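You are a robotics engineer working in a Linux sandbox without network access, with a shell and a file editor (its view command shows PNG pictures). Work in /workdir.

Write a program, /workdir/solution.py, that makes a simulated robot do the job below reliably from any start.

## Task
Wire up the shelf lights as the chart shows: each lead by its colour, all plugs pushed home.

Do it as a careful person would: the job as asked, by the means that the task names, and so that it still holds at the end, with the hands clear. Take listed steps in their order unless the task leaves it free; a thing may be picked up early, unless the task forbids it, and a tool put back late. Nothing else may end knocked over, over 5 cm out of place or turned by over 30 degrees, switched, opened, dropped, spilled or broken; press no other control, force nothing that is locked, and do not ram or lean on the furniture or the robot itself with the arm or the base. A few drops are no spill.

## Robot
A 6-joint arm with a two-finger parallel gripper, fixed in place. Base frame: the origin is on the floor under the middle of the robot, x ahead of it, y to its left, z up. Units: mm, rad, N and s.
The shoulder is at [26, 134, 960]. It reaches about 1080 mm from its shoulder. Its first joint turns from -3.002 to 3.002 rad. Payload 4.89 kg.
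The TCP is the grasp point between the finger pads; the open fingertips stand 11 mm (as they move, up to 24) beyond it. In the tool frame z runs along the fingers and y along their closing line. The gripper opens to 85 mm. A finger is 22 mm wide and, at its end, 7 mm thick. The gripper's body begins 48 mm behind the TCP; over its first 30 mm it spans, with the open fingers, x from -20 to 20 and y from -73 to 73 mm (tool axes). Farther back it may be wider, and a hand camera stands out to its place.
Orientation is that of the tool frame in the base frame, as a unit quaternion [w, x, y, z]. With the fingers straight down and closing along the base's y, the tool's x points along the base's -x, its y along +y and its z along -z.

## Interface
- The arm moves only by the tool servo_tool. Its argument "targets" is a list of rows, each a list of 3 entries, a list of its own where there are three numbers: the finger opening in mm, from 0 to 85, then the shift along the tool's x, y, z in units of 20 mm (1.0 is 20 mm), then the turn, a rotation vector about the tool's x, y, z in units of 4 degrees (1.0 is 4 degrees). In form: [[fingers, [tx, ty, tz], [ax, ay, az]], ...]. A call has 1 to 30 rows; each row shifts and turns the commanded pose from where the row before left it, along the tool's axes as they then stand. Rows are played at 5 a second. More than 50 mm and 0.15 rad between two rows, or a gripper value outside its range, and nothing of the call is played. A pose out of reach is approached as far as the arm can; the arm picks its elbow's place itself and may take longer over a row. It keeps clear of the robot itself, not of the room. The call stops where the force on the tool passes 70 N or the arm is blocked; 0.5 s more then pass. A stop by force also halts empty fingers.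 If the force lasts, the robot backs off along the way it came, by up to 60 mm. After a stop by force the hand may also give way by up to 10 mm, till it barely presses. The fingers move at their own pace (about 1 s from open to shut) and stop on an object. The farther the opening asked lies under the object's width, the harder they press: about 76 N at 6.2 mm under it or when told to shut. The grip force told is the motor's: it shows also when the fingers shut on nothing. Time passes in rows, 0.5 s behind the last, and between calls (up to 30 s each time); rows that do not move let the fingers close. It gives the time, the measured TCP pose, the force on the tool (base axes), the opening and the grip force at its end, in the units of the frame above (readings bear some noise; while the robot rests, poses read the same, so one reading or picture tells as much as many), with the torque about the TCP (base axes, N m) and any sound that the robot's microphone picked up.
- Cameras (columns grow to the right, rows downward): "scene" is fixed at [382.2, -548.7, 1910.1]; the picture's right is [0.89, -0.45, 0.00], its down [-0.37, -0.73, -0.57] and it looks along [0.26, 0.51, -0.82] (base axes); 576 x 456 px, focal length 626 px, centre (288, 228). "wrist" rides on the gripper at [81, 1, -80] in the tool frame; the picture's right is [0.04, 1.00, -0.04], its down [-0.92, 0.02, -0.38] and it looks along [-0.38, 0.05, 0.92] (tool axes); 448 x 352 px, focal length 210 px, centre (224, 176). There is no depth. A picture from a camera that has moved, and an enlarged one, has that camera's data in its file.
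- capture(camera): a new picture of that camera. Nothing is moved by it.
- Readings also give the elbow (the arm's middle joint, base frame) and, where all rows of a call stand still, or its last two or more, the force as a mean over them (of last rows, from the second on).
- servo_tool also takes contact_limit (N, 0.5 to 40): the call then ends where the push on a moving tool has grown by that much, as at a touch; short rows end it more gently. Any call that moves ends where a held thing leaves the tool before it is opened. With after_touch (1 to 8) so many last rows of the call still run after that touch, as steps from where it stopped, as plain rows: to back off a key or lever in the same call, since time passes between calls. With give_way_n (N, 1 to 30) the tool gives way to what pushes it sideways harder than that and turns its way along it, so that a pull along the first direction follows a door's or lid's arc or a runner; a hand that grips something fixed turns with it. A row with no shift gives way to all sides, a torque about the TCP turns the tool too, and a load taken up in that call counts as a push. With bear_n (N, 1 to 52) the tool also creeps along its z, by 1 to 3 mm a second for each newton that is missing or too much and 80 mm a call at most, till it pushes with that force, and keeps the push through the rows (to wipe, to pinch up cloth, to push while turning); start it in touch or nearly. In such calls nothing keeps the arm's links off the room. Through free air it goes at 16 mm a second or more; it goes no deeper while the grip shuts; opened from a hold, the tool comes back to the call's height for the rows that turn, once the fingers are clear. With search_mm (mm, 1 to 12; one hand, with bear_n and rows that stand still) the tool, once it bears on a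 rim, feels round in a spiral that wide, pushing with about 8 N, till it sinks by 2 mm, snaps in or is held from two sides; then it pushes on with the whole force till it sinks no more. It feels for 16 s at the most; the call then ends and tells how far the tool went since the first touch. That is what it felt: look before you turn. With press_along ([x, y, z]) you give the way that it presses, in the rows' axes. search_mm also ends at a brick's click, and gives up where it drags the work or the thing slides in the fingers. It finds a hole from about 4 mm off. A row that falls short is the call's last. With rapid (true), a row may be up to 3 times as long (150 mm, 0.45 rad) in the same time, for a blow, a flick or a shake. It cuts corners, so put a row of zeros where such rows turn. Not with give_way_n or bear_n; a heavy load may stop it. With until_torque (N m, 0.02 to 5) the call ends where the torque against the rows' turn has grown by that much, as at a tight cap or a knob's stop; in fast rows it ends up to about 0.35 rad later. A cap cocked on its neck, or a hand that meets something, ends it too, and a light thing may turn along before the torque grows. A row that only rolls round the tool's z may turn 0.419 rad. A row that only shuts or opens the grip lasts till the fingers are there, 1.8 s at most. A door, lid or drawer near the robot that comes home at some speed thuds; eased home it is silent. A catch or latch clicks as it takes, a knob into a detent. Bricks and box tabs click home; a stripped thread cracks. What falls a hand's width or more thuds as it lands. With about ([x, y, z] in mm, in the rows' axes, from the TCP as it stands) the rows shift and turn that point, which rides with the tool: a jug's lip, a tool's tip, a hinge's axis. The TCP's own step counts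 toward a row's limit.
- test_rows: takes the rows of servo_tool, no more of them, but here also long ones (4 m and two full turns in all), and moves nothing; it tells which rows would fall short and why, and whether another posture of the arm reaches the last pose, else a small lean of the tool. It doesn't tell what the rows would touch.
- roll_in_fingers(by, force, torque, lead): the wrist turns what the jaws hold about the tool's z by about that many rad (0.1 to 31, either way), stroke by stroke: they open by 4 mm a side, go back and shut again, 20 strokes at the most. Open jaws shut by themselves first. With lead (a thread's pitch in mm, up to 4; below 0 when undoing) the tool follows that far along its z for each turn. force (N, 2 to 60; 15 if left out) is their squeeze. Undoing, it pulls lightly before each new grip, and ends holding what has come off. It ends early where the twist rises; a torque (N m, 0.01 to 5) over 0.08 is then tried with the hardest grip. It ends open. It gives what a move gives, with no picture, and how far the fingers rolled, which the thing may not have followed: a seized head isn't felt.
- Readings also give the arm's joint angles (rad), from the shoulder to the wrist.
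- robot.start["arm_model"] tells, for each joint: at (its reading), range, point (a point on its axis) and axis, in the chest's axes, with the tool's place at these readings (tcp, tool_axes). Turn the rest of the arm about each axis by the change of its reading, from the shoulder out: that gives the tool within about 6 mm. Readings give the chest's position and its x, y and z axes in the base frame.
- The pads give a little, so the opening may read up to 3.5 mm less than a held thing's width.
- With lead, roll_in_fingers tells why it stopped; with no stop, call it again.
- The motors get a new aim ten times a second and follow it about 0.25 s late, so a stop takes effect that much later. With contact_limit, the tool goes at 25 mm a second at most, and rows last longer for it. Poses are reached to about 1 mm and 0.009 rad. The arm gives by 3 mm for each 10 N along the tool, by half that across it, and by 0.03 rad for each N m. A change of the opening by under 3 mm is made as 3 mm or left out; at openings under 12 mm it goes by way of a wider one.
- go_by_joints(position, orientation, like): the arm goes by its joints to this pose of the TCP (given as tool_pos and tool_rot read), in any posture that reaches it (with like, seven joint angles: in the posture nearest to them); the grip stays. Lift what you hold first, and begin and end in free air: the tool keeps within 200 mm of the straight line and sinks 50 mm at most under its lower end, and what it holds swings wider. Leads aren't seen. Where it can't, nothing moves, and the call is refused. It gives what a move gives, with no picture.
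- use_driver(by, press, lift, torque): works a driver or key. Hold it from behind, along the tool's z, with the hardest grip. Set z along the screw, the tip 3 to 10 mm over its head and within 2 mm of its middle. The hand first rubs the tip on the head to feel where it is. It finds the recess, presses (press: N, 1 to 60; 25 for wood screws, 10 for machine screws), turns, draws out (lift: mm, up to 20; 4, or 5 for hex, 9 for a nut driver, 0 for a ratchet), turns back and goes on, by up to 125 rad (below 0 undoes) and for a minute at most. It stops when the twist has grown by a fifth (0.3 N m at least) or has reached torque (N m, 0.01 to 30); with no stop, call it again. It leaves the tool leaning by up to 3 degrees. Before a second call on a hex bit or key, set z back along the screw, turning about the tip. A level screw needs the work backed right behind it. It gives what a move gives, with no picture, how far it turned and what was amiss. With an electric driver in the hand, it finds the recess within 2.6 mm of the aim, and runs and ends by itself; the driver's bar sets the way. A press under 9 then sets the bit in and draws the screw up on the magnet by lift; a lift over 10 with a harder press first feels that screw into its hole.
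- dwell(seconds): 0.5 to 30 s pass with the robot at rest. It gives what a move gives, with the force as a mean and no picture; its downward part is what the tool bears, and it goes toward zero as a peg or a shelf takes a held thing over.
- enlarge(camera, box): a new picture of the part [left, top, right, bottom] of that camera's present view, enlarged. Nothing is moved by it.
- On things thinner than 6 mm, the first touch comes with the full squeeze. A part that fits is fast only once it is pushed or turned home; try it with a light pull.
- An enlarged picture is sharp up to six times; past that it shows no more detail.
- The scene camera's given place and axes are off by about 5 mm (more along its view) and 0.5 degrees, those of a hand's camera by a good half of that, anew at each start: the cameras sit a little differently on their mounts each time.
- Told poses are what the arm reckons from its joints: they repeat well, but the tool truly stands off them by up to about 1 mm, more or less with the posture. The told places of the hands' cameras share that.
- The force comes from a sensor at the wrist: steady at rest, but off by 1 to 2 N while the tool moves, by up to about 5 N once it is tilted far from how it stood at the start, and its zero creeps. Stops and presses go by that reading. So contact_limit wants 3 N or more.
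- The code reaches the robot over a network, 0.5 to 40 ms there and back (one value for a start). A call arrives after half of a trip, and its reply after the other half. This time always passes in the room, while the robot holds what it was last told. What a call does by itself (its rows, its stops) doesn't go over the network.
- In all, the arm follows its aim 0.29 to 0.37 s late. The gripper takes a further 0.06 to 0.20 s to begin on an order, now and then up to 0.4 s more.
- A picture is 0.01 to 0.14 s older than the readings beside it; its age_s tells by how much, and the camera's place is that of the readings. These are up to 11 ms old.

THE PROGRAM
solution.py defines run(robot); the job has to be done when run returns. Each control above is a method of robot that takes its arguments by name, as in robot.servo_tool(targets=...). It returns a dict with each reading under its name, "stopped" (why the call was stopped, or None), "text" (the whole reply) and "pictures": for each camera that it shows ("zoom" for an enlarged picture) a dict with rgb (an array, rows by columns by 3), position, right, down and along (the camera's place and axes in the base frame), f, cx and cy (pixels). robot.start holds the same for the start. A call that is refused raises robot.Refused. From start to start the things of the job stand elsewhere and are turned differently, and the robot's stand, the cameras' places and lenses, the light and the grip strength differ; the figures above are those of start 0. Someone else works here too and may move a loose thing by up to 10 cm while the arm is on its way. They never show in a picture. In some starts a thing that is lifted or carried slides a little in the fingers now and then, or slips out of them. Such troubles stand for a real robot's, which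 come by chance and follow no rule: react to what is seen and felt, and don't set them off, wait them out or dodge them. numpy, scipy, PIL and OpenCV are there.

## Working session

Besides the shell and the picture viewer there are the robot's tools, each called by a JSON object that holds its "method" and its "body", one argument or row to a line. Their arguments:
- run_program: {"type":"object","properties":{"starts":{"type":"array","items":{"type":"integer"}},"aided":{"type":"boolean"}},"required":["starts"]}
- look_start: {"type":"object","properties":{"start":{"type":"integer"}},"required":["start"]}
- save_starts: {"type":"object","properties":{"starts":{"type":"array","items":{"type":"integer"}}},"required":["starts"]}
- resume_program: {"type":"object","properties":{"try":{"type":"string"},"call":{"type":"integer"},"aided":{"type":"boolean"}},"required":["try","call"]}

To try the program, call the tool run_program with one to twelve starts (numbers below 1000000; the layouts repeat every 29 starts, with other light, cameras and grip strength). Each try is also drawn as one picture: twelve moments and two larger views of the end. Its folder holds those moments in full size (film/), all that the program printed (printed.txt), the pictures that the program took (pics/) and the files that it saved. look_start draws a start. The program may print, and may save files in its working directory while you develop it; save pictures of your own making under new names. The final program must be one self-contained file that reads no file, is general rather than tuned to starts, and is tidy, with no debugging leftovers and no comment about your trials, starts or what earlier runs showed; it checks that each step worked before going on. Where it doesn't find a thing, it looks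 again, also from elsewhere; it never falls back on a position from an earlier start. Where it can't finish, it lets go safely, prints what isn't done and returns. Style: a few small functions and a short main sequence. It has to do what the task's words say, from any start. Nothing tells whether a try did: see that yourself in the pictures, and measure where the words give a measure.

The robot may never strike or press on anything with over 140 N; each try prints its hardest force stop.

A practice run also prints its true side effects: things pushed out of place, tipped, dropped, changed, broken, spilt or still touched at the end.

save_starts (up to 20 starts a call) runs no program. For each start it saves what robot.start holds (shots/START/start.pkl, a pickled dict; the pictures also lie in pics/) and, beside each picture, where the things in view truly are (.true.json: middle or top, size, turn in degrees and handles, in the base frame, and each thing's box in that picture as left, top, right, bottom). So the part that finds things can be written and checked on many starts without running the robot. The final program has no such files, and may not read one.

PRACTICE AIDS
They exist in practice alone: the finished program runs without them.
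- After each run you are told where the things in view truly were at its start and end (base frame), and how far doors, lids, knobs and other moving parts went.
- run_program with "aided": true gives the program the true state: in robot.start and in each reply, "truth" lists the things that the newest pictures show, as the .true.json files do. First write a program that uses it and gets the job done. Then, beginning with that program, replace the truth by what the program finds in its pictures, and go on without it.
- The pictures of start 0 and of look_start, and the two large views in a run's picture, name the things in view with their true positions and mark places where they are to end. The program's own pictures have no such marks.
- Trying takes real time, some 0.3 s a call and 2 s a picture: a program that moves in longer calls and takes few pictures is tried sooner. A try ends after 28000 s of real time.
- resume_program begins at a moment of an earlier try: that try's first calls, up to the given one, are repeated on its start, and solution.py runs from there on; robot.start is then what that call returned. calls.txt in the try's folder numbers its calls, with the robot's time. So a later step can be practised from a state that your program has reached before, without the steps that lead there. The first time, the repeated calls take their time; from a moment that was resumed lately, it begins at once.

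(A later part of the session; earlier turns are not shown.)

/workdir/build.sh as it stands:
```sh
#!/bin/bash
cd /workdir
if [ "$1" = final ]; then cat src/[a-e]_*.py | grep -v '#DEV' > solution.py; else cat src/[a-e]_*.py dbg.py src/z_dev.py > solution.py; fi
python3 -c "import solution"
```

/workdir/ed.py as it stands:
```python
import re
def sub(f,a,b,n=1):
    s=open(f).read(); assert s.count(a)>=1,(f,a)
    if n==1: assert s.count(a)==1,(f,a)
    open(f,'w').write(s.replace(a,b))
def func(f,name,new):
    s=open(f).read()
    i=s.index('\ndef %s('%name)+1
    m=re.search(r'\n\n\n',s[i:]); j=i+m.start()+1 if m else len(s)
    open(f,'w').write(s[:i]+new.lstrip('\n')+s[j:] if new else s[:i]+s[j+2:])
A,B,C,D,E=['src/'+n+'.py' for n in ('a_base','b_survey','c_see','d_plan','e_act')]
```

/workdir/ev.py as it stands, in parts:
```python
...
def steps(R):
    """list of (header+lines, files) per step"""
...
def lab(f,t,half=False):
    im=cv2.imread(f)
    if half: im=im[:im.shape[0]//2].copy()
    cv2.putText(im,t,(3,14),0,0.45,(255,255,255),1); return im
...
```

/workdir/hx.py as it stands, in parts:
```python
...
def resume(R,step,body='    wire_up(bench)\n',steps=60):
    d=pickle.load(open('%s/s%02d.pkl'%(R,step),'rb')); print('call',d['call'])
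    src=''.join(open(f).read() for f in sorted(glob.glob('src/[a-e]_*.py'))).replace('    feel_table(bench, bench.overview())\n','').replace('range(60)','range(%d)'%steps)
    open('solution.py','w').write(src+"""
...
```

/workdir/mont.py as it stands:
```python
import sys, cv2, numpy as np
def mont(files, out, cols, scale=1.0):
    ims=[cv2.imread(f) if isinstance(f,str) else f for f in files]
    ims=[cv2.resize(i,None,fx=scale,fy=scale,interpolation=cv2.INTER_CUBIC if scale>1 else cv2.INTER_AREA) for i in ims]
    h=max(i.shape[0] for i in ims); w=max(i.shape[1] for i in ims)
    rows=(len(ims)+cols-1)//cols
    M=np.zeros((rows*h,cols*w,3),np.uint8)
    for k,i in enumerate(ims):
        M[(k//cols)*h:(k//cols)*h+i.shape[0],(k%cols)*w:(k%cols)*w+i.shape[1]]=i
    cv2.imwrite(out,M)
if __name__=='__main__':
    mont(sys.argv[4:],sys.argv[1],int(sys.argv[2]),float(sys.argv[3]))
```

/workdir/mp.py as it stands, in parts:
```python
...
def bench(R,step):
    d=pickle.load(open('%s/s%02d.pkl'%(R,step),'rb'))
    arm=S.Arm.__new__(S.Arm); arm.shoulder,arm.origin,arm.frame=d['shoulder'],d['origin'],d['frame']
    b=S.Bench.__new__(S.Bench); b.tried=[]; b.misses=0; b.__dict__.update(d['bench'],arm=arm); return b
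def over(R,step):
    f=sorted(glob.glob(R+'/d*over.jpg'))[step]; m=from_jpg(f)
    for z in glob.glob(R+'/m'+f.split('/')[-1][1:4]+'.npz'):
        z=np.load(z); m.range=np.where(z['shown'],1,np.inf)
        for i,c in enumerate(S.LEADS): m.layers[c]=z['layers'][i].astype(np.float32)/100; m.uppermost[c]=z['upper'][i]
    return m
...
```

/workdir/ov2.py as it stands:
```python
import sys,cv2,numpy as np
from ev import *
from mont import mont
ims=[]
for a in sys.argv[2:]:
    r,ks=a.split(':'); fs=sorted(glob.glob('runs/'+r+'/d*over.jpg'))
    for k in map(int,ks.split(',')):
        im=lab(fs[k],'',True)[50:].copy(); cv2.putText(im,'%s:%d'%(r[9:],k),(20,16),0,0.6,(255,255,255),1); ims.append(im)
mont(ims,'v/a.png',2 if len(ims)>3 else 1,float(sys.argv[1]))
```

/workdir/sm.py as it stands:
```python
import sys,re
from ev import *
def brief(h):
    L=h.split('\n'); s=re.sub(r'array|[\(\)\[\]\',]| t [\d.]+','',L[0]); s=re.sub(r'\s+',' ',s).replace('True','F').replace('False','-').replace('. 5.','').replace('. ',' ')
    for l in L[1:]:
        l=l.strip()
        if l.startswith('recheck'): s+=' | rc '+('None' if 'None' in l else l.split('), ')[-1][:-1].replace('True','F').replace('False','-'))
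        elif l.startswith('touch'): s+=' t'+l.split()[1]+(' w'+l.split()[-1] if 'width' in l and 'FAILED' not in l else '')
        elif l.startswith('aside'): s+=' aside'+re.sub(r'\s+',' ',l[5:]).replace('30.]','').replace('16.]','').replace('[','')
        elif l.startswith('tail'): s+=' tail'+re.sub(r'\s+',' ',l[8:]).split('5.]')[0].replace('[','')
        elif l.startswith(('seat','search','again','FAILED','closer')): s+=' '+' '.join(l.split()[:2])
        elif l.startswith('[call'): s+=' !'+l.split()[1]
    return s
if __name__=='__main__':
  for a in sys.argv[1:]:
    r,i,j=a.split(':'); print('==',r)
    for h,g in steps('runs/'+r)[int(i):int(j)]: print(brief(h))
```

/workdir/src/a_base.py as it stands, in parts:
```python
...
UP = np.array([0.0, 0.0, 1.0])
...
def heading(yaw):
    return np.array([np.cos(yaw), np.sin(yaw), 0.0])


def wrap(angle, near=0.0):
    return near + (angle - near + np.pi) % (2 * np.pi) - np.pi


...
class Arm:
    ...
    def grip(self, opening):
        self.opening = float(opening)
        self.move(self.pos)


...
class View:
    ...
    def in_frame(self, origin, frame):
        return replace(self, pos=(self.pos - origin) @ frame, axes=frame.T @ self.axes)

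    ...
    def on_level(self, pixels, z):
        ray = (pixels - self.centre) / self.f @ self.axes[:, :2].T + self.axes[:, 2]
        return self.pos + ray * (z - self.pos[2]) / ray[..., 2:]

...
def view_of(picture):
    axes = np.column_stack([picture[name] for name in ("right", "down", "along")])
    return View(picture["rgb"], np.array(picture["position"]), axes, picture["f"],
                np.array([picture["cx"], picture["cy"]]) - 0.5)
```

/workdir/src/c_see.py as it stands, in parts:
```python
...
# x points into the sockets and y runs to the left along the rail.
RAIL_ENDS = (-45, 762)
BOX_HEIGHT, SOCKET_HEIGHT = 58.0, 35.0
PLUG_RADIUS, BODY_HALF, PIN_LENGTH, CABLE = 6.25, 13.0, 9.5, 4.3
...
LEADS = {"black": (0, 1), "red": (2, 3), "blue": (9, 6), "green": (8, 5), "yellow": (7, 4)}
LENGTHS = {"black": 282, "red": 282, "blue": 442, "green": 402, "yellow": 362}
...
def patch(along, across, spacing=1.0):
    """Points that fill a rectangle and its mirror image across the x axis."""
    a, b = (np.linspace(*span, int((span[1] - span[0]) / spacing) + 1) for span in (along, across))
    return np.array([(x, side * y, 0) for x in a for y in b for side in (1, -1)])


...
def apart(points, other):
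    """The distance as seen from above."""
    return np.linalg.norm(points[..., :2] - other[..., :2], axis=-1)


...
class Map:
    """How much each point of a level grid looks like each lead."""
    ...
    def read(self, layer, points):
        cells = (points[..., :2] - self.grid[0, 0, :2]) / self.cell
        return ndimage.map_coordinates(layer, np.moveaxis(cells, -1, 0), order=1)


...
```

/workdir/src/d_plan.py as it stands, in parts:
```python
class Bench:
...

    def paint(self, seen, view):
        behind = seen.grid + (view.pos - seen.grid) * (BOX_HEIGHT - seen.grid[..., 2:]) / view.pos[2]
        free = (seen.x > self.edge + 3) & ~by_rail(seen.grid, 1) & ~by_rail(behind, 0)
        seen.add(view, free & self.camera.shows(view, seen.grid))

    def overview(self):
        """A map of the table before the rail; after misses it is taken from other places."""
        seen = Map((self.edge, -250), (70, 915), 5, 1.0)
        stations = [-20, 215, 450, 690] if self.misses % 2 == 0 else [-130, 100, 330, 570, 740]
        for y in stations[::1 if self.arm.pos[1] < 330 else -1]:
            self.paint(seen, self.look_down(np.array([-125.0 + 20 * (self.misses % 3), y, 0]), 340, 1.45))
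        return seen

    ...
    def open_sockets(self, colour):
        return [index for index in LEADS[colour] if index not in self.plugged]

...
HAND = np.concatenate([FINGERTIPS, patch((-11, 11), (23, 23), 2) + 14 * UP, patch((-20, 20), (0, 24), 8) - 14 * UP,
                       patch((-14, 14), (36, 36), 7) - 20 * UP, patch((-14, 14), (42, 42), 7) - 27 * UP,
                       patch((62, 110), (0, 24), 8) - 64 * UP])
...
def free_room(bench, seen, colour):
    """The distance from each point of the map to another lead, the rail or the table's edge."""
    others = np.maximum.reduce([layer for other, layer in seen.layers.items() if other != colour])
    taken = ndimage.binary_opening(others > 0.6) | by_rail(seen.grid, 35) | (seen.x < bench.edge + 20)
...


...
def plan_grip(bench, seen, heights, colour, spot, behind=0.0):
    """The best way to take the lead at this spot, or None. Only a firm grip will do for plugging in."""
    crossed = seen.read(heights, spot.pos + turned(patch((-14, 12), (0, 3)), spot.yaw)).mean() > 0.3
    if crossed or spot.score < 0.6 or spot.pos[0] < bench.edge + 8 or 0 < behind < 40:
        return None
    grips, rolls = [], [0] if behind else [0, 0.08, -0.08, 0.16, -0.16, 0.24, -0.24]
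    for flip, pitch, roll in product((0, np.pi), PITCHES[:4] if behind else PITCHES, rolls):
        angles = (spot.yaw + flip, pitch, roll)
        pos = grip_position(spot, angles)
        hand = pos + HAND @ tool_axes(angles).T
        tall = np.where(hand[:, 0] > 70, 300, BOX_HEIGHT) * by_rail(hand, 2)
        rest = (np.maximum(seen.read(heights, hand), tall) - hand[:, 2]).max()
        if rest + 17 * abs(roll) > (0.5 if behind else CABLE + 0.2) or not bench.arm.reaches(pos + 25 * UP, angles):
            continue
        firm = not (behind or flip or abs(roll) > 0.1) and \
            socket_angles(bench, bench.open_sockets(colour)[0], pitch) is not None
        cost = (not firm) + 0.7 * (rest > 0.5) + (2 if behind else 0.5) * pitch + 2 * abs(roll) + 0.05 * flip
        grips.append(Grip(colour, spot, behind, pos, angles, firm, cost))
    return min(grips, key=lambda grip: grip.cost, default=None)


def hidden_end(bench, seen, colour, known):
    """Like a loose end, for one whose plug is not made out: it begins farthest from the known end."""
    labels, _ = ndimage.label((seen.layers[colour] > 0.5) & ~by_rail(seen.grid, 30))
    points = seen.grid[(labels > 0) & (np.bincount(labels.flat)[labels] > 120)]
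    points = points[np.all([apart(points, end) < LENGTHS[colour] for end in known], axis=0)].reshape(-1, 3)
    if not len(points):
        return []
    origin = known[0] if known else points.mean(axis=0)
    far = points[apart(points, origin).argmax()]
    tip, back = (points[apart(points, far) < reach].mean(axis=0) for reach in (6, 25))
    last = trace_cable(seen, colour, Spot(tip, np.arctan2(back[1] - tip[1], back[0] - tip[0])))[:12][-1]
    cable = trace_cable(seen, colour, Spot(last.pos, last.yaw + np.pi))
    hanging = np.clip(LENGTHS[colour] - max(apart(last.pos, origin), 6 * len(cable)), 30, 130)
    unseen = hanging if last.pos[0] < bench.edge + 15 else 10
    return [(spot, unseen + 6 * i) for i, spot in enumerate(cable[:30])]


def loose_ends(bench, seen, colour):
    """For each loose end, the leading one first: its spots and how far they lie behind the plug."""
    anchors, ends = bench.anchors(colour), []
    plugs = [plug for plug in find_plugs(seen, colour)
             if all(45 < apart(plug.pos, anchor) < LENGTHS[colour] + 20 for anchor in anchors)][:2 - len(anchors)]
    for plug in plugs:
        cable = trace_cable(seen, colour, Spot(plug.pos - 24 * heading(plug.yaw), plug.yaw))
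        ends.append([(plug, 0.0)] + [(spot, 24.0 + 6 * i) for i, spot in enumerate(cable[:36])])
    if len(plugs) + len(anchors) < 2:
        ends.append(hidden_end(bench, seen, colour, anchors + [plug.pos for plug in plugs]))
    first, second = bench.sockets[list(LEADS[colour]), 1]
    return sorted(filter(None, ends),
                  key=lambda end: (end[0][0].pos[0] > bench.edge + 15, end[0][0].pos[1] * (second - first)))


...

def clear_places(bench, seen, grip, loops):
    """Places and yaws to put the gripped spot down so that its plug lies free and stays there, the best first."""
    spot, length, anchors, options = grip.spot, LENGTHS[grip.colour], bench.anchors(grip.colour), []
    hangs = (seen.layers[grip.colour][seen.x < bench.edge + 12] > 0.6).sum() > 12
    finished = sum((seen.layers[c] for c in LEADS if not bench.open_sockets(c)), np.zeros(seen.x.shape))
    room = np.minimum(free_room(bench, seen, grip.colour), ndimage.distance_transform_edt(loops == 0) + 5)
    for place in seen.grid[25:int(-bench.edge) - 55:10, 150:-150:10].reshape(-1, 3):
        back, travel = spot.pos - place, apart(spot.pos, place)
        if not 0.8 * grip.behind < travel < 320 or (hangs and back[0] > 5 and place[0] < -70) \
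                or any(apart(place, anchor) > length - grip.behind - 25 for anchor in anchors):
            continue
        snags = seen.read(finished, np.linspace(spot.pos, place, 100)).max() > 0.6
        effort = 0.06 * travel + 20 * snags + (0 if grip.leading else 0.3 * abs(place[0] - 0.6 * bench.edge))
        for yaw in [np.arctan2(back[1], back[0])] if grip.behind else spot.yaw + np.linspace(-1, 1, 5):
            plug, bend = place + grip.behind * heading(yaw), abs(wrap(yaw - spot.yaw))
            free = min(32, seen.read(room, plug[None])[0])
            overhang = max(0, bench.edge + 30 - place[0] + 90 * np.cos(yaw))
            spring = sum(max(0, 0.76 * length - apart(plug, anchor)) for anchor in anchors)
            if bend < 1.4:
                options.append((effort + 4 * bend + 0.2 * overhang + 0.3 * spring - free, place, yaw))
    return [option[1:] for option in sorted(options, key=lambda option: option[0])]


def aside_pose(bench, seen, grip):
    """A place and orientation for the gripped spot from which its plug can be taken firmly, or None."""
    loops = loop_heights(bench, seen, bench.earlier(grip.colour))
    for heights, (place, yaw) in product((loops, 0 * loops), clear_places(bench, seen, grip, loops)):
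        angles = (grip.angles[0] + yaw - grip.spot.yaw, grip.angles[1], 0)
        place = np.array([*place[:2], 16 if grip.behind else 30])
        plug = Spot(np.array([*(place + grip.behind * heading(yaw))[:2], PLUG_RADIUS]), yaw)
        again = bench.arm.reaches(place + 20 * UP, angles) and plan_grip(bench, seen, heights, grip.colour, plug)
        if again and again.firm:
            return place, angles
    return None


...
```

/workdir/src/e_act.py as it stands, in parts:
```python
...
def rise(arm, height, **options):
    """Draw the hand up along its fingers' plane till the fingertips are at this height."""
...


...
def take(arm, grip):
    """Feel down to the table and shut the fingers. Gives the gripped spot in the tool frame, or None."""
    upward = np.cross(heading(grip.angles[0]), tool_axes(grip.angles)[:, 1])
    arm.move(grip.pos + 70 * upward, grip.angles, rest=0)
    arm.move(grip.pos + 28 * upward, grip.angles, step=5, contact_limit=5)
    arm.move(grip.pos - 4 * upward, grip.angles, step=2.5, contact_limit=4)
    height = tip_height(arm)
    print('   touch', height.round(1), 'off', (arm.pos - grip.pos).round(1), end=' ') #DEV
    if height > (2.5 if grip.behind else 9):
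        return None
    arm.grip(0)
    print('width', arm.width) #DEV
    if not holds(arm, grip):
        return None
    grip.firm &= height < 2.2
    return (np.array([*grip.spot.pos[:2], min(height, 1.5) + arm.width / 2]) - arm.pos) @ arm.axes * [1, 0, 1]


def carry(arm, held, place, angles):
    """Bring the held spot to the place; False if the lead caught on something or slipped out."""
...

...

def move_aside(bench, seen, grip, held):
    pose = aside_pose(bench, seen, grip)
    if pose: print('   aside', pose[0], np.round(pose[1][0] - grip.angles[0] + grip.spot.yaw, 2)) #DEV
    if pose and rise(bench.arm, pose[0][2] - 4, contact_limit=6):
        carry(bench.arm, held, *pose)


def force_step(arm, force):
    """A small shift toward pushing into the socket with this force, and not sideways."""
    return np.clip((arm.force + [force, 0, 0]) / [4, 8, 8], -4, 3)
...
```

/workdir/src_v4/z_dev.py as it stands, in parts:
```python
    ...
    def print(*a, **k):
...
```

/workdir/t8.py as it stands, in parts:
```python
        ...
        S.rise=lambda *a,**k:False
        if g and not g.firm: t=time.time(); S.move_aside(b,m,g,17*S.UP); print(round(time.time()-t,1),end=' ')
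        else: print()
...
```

```bash
cd /workdir && rm -rf src_v5 && cp -r src src_v5 && python3 sm.py 033_start2003:0:8 033_start2005:0:60 033_start2027:0:60 | sed 's/seat 0 seat 1 seat 2.*//'; python3 ov2.py 0.7 033_start2003:0,1,2,3,4,5
```

```text
== 033_start2003
0 black -53 42 1.45 108 - 1.0 | rc 0.99, - t0.1 w2.8 aside  -83. -100.  1.37 closer [-107.
1 black -65 -34 1.17 42 - 1.0 | rc 0.99, - t0.3 w2.4 aside -83. -90.  1.28 closer [-104.
2 black -66 -52 1.39 0 F 0.0 | rc 0.9, F t0.2 w12.4 tail -87. 454.  !132 FAILED carry closer [-103.
3 black -62 -29 1.41 0 F 0.0 | rc 0.85, F t0.3 w12.4 tail -87. 454.  !155 FAILED carry closer [-57. closer [
4 black -68 -59 1.24 48 - 1.0 | rc 0.97, - t0.2 w2.0 aside  -83. -100.  1.24 closer [
5 black -72 -95 1.31 42 - 1.0 | rc 0.98, - t0.0 w2.0 aside -113. -100.  0.1
6 None
7 None
== 033_start2005
0 red -47 98 1.07 180 - -2.0 | rc 1.0, - t0.1 w3.3 aside -144. -100.  1.11
1 yellow -48 544 5.11 174 - -2.0 | rc 0.98, - t0.1 w3.0 aside -154. 710.  -1.0
2 black -154 110 1.56 0 F 0.0 | rc 0.79, F t0.2 w12.9 tail -154. 495.  seat 0
3 black -124 497 4.75 48 - 1.0 | rc 1.0, - t0.2 w3.3 aside -124. 560.  -1.58
4 black -134 514 4.71 48 - 1.0 | rc 1.0, - t0.2 w3.3 aside -134. 560.  -1.58
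5 black -151 492 4.87 0 F 0.0 | rc 0.84, F t0.1 w18.1 FAILED take
6 black -156 534 4.94 42 - 1.0 | rc 0.99, - t-0.1 w3.0 aside -154. 570.  -1.63
7 black -195 487 4.23 0 F 0.0 | rc 0.96, F t0.1 w12.9 seat 1
8 red -98 34 1.13 42 - 1.0 | rc 1.0, - t-0.0 w3.0 aside -114. -10.  1.23
9 red -99 32 1.25 0 F 0.0 | rc 0.96, F t0.1 w12.9 tail -161. 368.  seat 2
10 red -167 345 4.91 0 F 0.0 | rc 0.92, F t0.1 w13.3 seat 3 closer [-14.
11 green -104 78 4.41 0 - -3.0 | rc 0.96, F t0.2 w12.9 aside -74. 90.  4.45
12 blue -51 282 4.74 102 - 1.0 | rc 1.0, - t0.0 w3.7 aside -104. 430.  -1.21
13 blue -81 318 5.17 0 F 0.7 | rc 0.92, F t2.9 w12.9 aside -114. 320.  5.15
14 blue -113 317 5.17 0 F 0.0 | rc 0.98, F t0.3 w12.9 tail -150. 364.  seat 9
15 blue -98 373 1.41 0 F 0.7 | rc 0.93, F t3.9 w12.9 aside -74. 370.  1.41
16 blue -74 368 1.45 0 F 0.7 | rc 0.96, F t2.9 w12.9 aside -114. 320.  1.42
17 blue -140 219 1.15 102 - 1.0 | rc 1.0, - t0.1 w3.7 aside -74. 170.  2.5
18 green -71 54 5.03 0 - -3.0 | rc 0.96, F t0.2 w12.9 aside -74. 90.  5.03
19 blue -143 287 2.06 0 F 0.7 | rc 0.97, F t3.6 w12.9 aside -94. 330.  2.09
20 blue -78 293 1.89 42 - 1.0 | rc 1.0, - t0.1 w3.0 aside -74. 260.  1.71
21 blue -73 263 1.65 42 - 1.0 | rc 1.0, - t0.0 w3.0 aside -74. 220.  1.54
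22 blue -71 269 1.52 0 F 0.7 | rc 0.93, F t0.3 w13.3 seat 6 closer [-133.
23 green -74 89 5.0 0 F 0.0 | rc 0.96, F t-0.1 w12.9 tail -152. 413.  seat 8
24 green -130 439 1.46 0 F 0.0 | rc 0.94, F t0.2 w12.9 seat 5 closer [-161.
25 None
26 yellow -75 550 5.11 0 F 0.1 | rc 0.95, F t0.2 w12.9 tail -152. 413.  seat 7
27 yellow -138 437 1.06 0 F 0.1 | rc 0.91, F t0.2 w12.9 seat 4 
== 033_start2027
0 black -159 204 1.58 0 F 0.0 | rc 0.85, F t0.0 w12.0 tail -88. 454.  seat 0
1 black -117 461 5.11 0 F 0.7 | rc 0.92, F t3.9 w12.0 aside -96. 450.  5.12
2 black -98 457 5.1 0 F 1.2 | rc 0.96, F t0.3 w12.0 seat 1
3 red -108 253 1.52 0 F 0.0 | rc 1.0, F t0.0 w12.0 tail -79. 318.  seat 2
4 red -112 341 4.54 0 F 0.7 | rc 0.99, F t3.9 w12.5 aside -86. 340.  4.55
5 red -85 341 4.58 0 F 0.0 | rc 0.99, F t0.0 w12.0 seat 3
6 green -134 170 4.71 0 - -3.0 | rc 1.0, F t0.1 w12.0 aside -86. 170.  4.69
7 blue -140 248 4.66 0 F 0.0 | rc 0.99, F t0.2 w12.0 tail -153. 363.  seat 9
8 blue -154 358 1.5 0 F 0.0 | rc 1.0, F t0.0 w12.0 seat 6
9 green -85 168 4.75 0 F 0.0 | rc 1.0, F t0.3 w12.0 tail -154. 409.  seat 8
10 green -96 400 1.48 42 - 1.0 | rc 1.0, - t0.1 w2.9 aside -96. 360.  1.56
11 green -92 408 1.28 0 F 0.2 | rc 1.0, F t0.1 w12.0 seat 5
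12 yellow -36 380 4.61 0 - 1.7 | rc 1.0, F t8.3 w0.0 FAILED take
13 yellow -37 380 4.6 0 - 2.6 | rc 1.0, F t7.1 w10.3 FAILED take
14 None
15 yellow -37 381 4.57 0 F 0.9 | rc 1.0, F t7.3 FAILED take
16 None
17 yellow -37 381 4.57 0 F 2.1 | rc 1.0, F t5.7 w11.5 aside -66. 390.  4.56
18 yellow -65 389 4.52 0 F 0.0 | rc 0.99, F t-0.2 w12.0 tail -154. 409.  seat 7
19 yellow -132 416 1.06 42 - 1.0 | rc 1.0, - t0.0 w2.4 aside -146. 380.  1.19
20 yellow -134 417 1.06 0 F 0.2 | rc 0.99, F t0.2 w12.0 seat 4 
```

View /workdir/v/a.png

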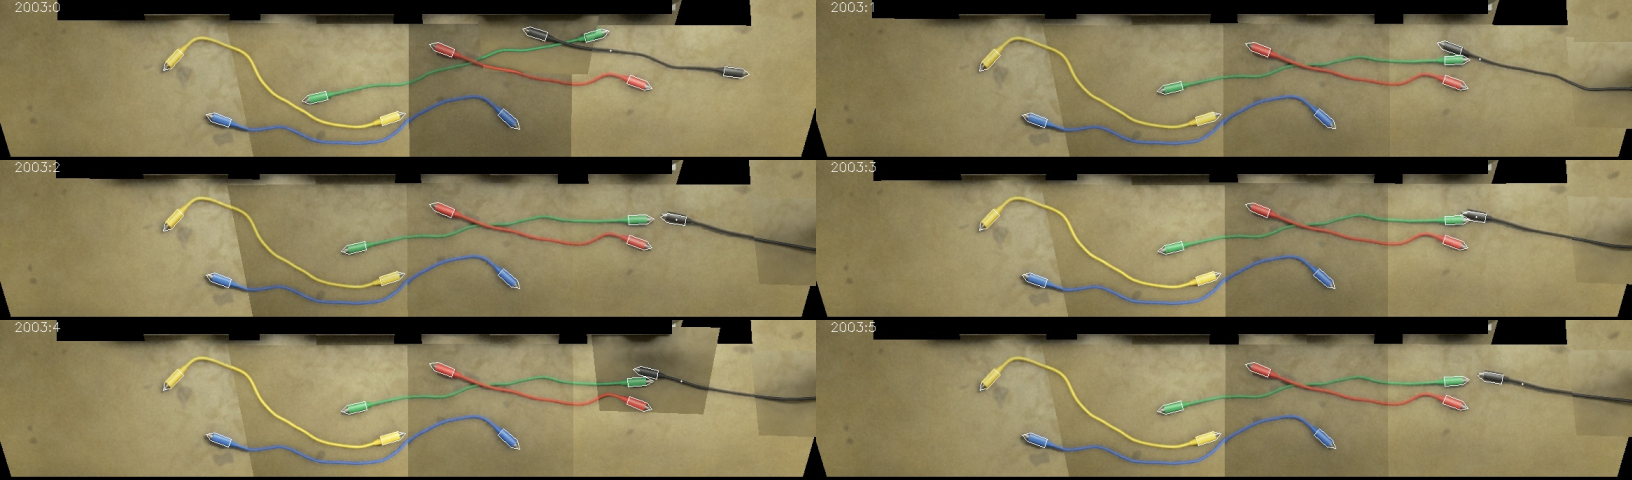

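```bash
cd /workdir && awk '/^12 t /,/^18 t /' runs/033_start2027/log.txt | cut -c1-220; grep -a '\[call' runs/033_start2027/log.txt | cut -c1-250; python3 - <<'E'
from ev import *
from mont import mont
ims=[]
for R,ks in (('033_start2027',(12,13,15)),('032_start26',(14,)),('033_start2005',(5,))):
    st=steps('runs/'+R)
    for k in ks: ims+=[lab(f,R[9:]+':%d'%k,True) for f in st[k][1] if 'close' in f]
mont(ims,'v/b.png',5,1.3)
E
python3 ov2.py 0.7 033_start2005:0,2,3,4,15,17,18,20
```

```text
12 t 755.7 ('yellow', array([-36., 380.,   5.]), 4.61, 0, False, 1.7)
   recheck (array([-36.4, 381.7,   6.2]), array([4.6, 0. , 0.1]), 1.0, True)
   touch 8.3 off [-1.  -0.2  8.3] width 0.0
   FAILED take
13 t 796.4 ('yellow', array([-37., 380.,   5.]), 4.6, 0, False, 2.6)
   recheck (array([-37.3, 381.2,   6.2]), array([4.6, 0. , 0.1]), 1.0, True)
   touch 7.1 off [-0.5  0.3  7.2] width 10.3
   FAILED take
14 t 831.6 None
15 t 844.0 ('yellow', array([-37., 381.,   5.]), 4.57, 0, True, 0.9)
   recheck (array([-37. , 380.9,   6.2]), array([4.6, 0. , 0.1]), 1.0, True)
   touch 7.3 off [-1.1  0.2  7.3]    [call 435 t 859 stopped in row 2: the force on the tool passed its limit at 70 N (the readings are from after the stop); the c [] F [-0.7, -0.4, 0.5] w 10.1]
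width 10.1
   FAILED take
16 t 879.2 None
17 t 891.4 ('yellow', array([-37., 381.,   5.]), 4.57, 0, True, 2.1)
   recheck (array([-37.8, 380.7,   6.2]), array([4.6, 0. , 0.1]), 1.0, True)
   touch 5.7 off [-0.9 -0.1  5.7] width 11.5
   aside [-66. 390.  30.] 4.56
18 t 932.0 ('yellow', array([-65., 389.,   5.]), 4.52, 0, True, 0.0)
   touch 7.3 off [-1.1  0.2  7.3]    [call 435 t 859 stopped in row 2: the force on the tool passed its limit at 70 N (the readings are from after the stop); the c [] F [-0.7, -0.4, 0.5] w 10.1]
```

View /workdir/v/b.png

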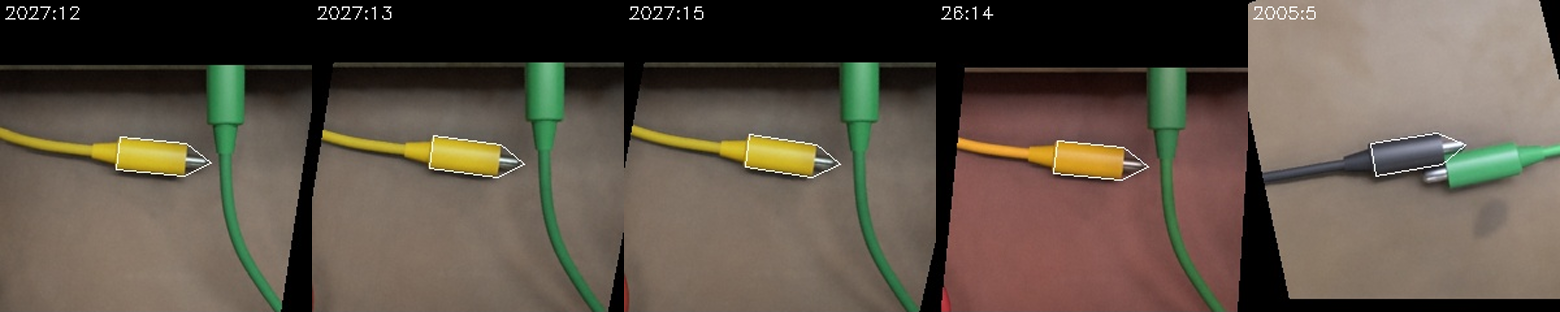

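View /workdir/v/a.png

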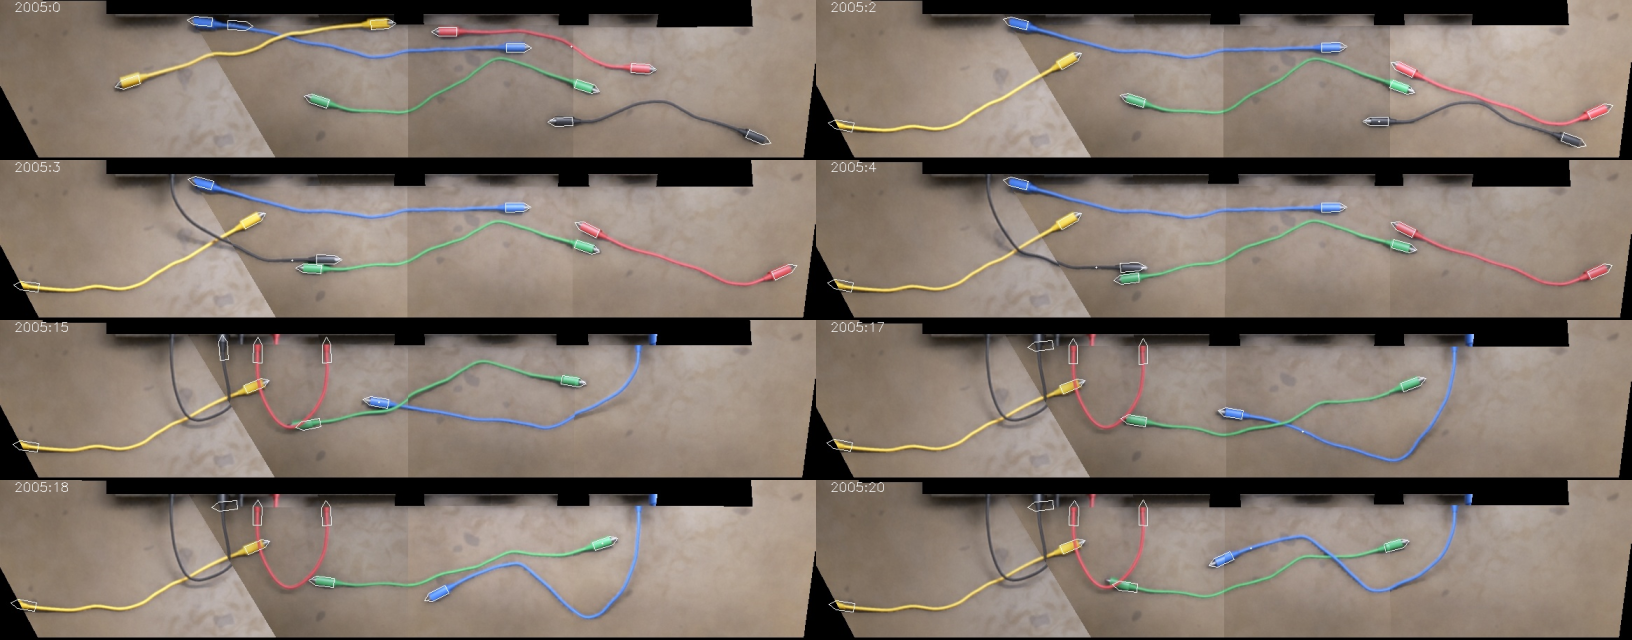

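```bash
cd /workdir && cat > e1.py <<'E'
from ed import *
sub(D,"patch((-14, 14), (36, 36), 7) - 20 * UP, patch((-14, 14), (42, 42), 7) - 27 * UP","patch((-14, 14), (40, 40), 7) - 20 * UP, patch((-14, 14), (44, 44), 7) - 27 * UP")
sub(D,"np.where(hand[:, 0] > 70, 300, BOX_HEIGHT)","np.where(hand[:, 0] > 70, 300, BOX_HEIGHT + CABLE)")
sub(E,"(2.5 if grip.behind else 9)","(2.5 if grip.behind else 6)")
sub(C,"RAIL_ENDS = (-45, 762)","RAIL_ENDS, MAP_ENDS = (-45, 762), (-250, 915)")
sub(D,"Map((self.edge, -250), (70, 915), 5, 1.0)","Map((self.edge, MAP_ENDS[0]), (70, MAP_ENDS[1]), 5, 1.0)")
sub(D,'''    def paint(self''','''    def at_edge(self, pos):
        return pos[0] < self.edge + 15 or pos[1] < MAP_ENDS[0] + 15

    def paint(self''')
sub(D,"if last.pos[0] < bench.edge + 15 else","if bench.at_edge(last.pos) else")
sub(D,"(end[0][0].pos[0] > bench.edge + 15,","(not bench.at_edge(end[0][0].pos),")
s=open(D).read(); a=s.index('def clear_places'); b=s.index('def aside_pose')
open(D,'w').write(s[:a]+'''def safe_places(bench, seen, grip):
    """Where the gripped spot can go without pulling on a plugged end or pushing a loose one off the table."""
    places = seen.grid[25:int(-bench.edge) - 55:10, 150:-150:10].reshape(-1, 3)
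    moves, travel = places - grip.spot.pos, apart(places, grip.spot.pos)
    rest = LENGTHS[grip.colour] - grip.behind
    safe = (0.8 * grip.behind < travel) & (travel < 320)
    if (seen.layers[grip.colour][seen.x < bench.edge + 12] > 0.6).sum() > 12:
        safe &= (moves[:, 0] > -5) | (places[:, 0] > -70)
    if bench.anchors(grip.colour):
        return places[safe & (apart(places, bench.anchors(grip.colour)[0]) < rest - 25)]
    rearward = -np.sign(np.sin(grip.spot.yaw))
    rear = places[:, 1] + rearward * rest
    return places[safe & ((rearward * moves[:, 1] < 5) | ((MAP_ENDS[0] + 25 < rear) & (rear < MAP_ENDS[1] + 25)))]


def clear_places(bench, seen, grip, loops):
    """Places and yaws to put the gripped spot down so that its plug lies free and stays there, the best first."""
    spot, anchors, options = grip.spot, bench.anchors(grip.colour), []
    finished = sum((seen.layers[c] for c in LEADS if not bench.open_sockets(c)), np.zeros(seen.x.shape))
    room = np.minimum(free_room(bench, seen, grip.colour), ndimage.distance_transform_edt(loops == 0) + 5)
    for place in safe_places(bench, seen, grip):
        back = spot.pos - place
        snags = seen.read(finished, np.linspace(spot.pos, place, 100)).max() > 0.6
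        effort = 0.06 * apart(spot.pos, place) + 20 * snags + (not grip.leading) * 0.3 * abs(place[0] - 0.6 * bench.edge)
        for yaw in [np.arctan2(back[1], back[0])] if grip.behind else spot.yaw + np.linspace(-1, 1, 5):
            plug, bend = place + grip.behind * heading(yaw), abs(wrap(yaw - spot.yaw))
            here, ahead = seen.read(room, np.array([plug, plug + 35 * len(anchors) * heading(yaw)]))
            overhang = max(0, bench.edge + 30 - place[0] + 90 * np.cos(yaw))
            spring = sum(max(0, 0.76 * LENGTHS[grip.colour] - apart(plug, anchor)) for anchor in anchors)
            if bend < 1.4:
                options.append((effort + 4 * bend + 0.2 * overhang + 0.3 * spring - min(32, here, ahead + 12), place, yaw))
    return [option[1:] for option in sorted(options, key=lambda option: option[0])]


'''+s[b:])
sub(E,'''def move_aside(bench, seen, grip, held):
''','''def move_aside(bench, seen, grip, held):
    """Carry the lead to a better place. By an edge it is lifted higher, so that a hanging plug comes over."""
''')
sub(E,"rise(bench.arm, pose[0][2] - 4, contact_limit=6)","rise(bench.arm, 60 if bench.at_edge(grip.pos - 35) else pose[0][2] - 4, contact_limit=6)")
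sub(D,'''    def at_edge(self, pos):
        return pos[0] < self.edge + 15 or pos[1] < MAP_ENDS[0] + 15
''','''    def at_edge(self, pos, margin=15):
        return pos[0] < self.edge + margin or pos[1] < MAP_ENDS[0] + margin
''')
func(E,'move_aside','''
def move_aside(bench, seen, grip, held):
    """Carry the lead to a better place. A hanging plug is first lifted over the table's edge."""
    pose = aside_pose(bench, seen, grip)
    hangs = bench.at_edge(grip.spot.pos + grip.behind * heading(grip.spot.yaw), 0)
    if pose: print('   aside', pose[0], np.round(pose[1][0] - grip.angles[0] + grip.spot.yaw, 2), 'hangs' * bool(hangs)) #DEV
    if pose and rise(bench.arm, 60 if hangs else pose[0][2] - 4, contact_limit=6):
        carry(bench.arm, held, *pose)
''')
E
python3 e1.py && ./build.sh && python3 t8.py 033_start2003:0,1,2 033_start2005:0,1,3,4 033_start2027:7,9,12; cat > t7.py <<'E'
from mp import *
b=bench('runs/032_start0',0)
j=json.load(open('start0/pics/000_scene.json')); j['rgb']=None; v=S.view_of(j).in_frame(b.arm.origin,b.arm.frame)
print(v.on_level(np.array([[375.,19],[152,72],[400,452],[575,378]]),0))
E
python3 t7.py; python3 -c "
import hx; hx.resume('runs/033_start2003',2,steps=4)"
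```

```text
033_start2003 0 0 ('black', array([-53.,  42.]), 1.47, 108, False, 1.0) 1.0    aside [-123.  -50.   16.] 0.92 
0.1 033_start2003 1 0 ('black', array([-107., -236.]), 4.68, 42, False, 1.0) 0.9    aside [-103. -100.   16.] -1.6 hangs
0.0 033_start2003 2 0 ('black', array([-104., -248.]), 4.57, 60, False, 1.0) 0.9    aside [ -83. -100.   16.] -1.71 hangs
0.0 033_start2005 0 0 ('red', array([-47.,  98.]), 1.07, 180, False, -2.0) 1.2    aside [-144. -100.   16.] 1.12 
0.0 033_start2005 1 0 ('yellow', array([-50., 549.]), 5.1, 180, False, -2.0) 1.2    aside [-154.  710.   16.] -0.99 
0.1 033_start2005 3 0 ('black', array([-124.,  497.]), 4.75, 48, False, 1.0) 1.1    aside [-144.  580.   16.] -1.33 
0.0 033_start2005 4 0 ('black', array([-134.,  508.]), 4.71, 42, False, 1.0) 1.0    aside [-154.  550.   16.] -1.13 
0.0 033_start2027 7 0 ('blue', array([-140.,  248.]), 4.66, 0, True, 0.0) 0.6 
033_start2027 9 0 ('green', array([-85., 168.]), 4.75, 0, True, 0.0) 0.4 
033_start2027 12 0 ('yellow', array([-36., 380.]), 4.61, 0, False, 1.7) 0.4    aside [-76. 380.  30.] 4.61 
0.1 [[ 468.4  870.9    0. ]
 [-205.4  901.4    0. ]
 [ -68.6 -264.6    0. ]
 [ 313.2 -272.5    0. ]]
call 112
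```

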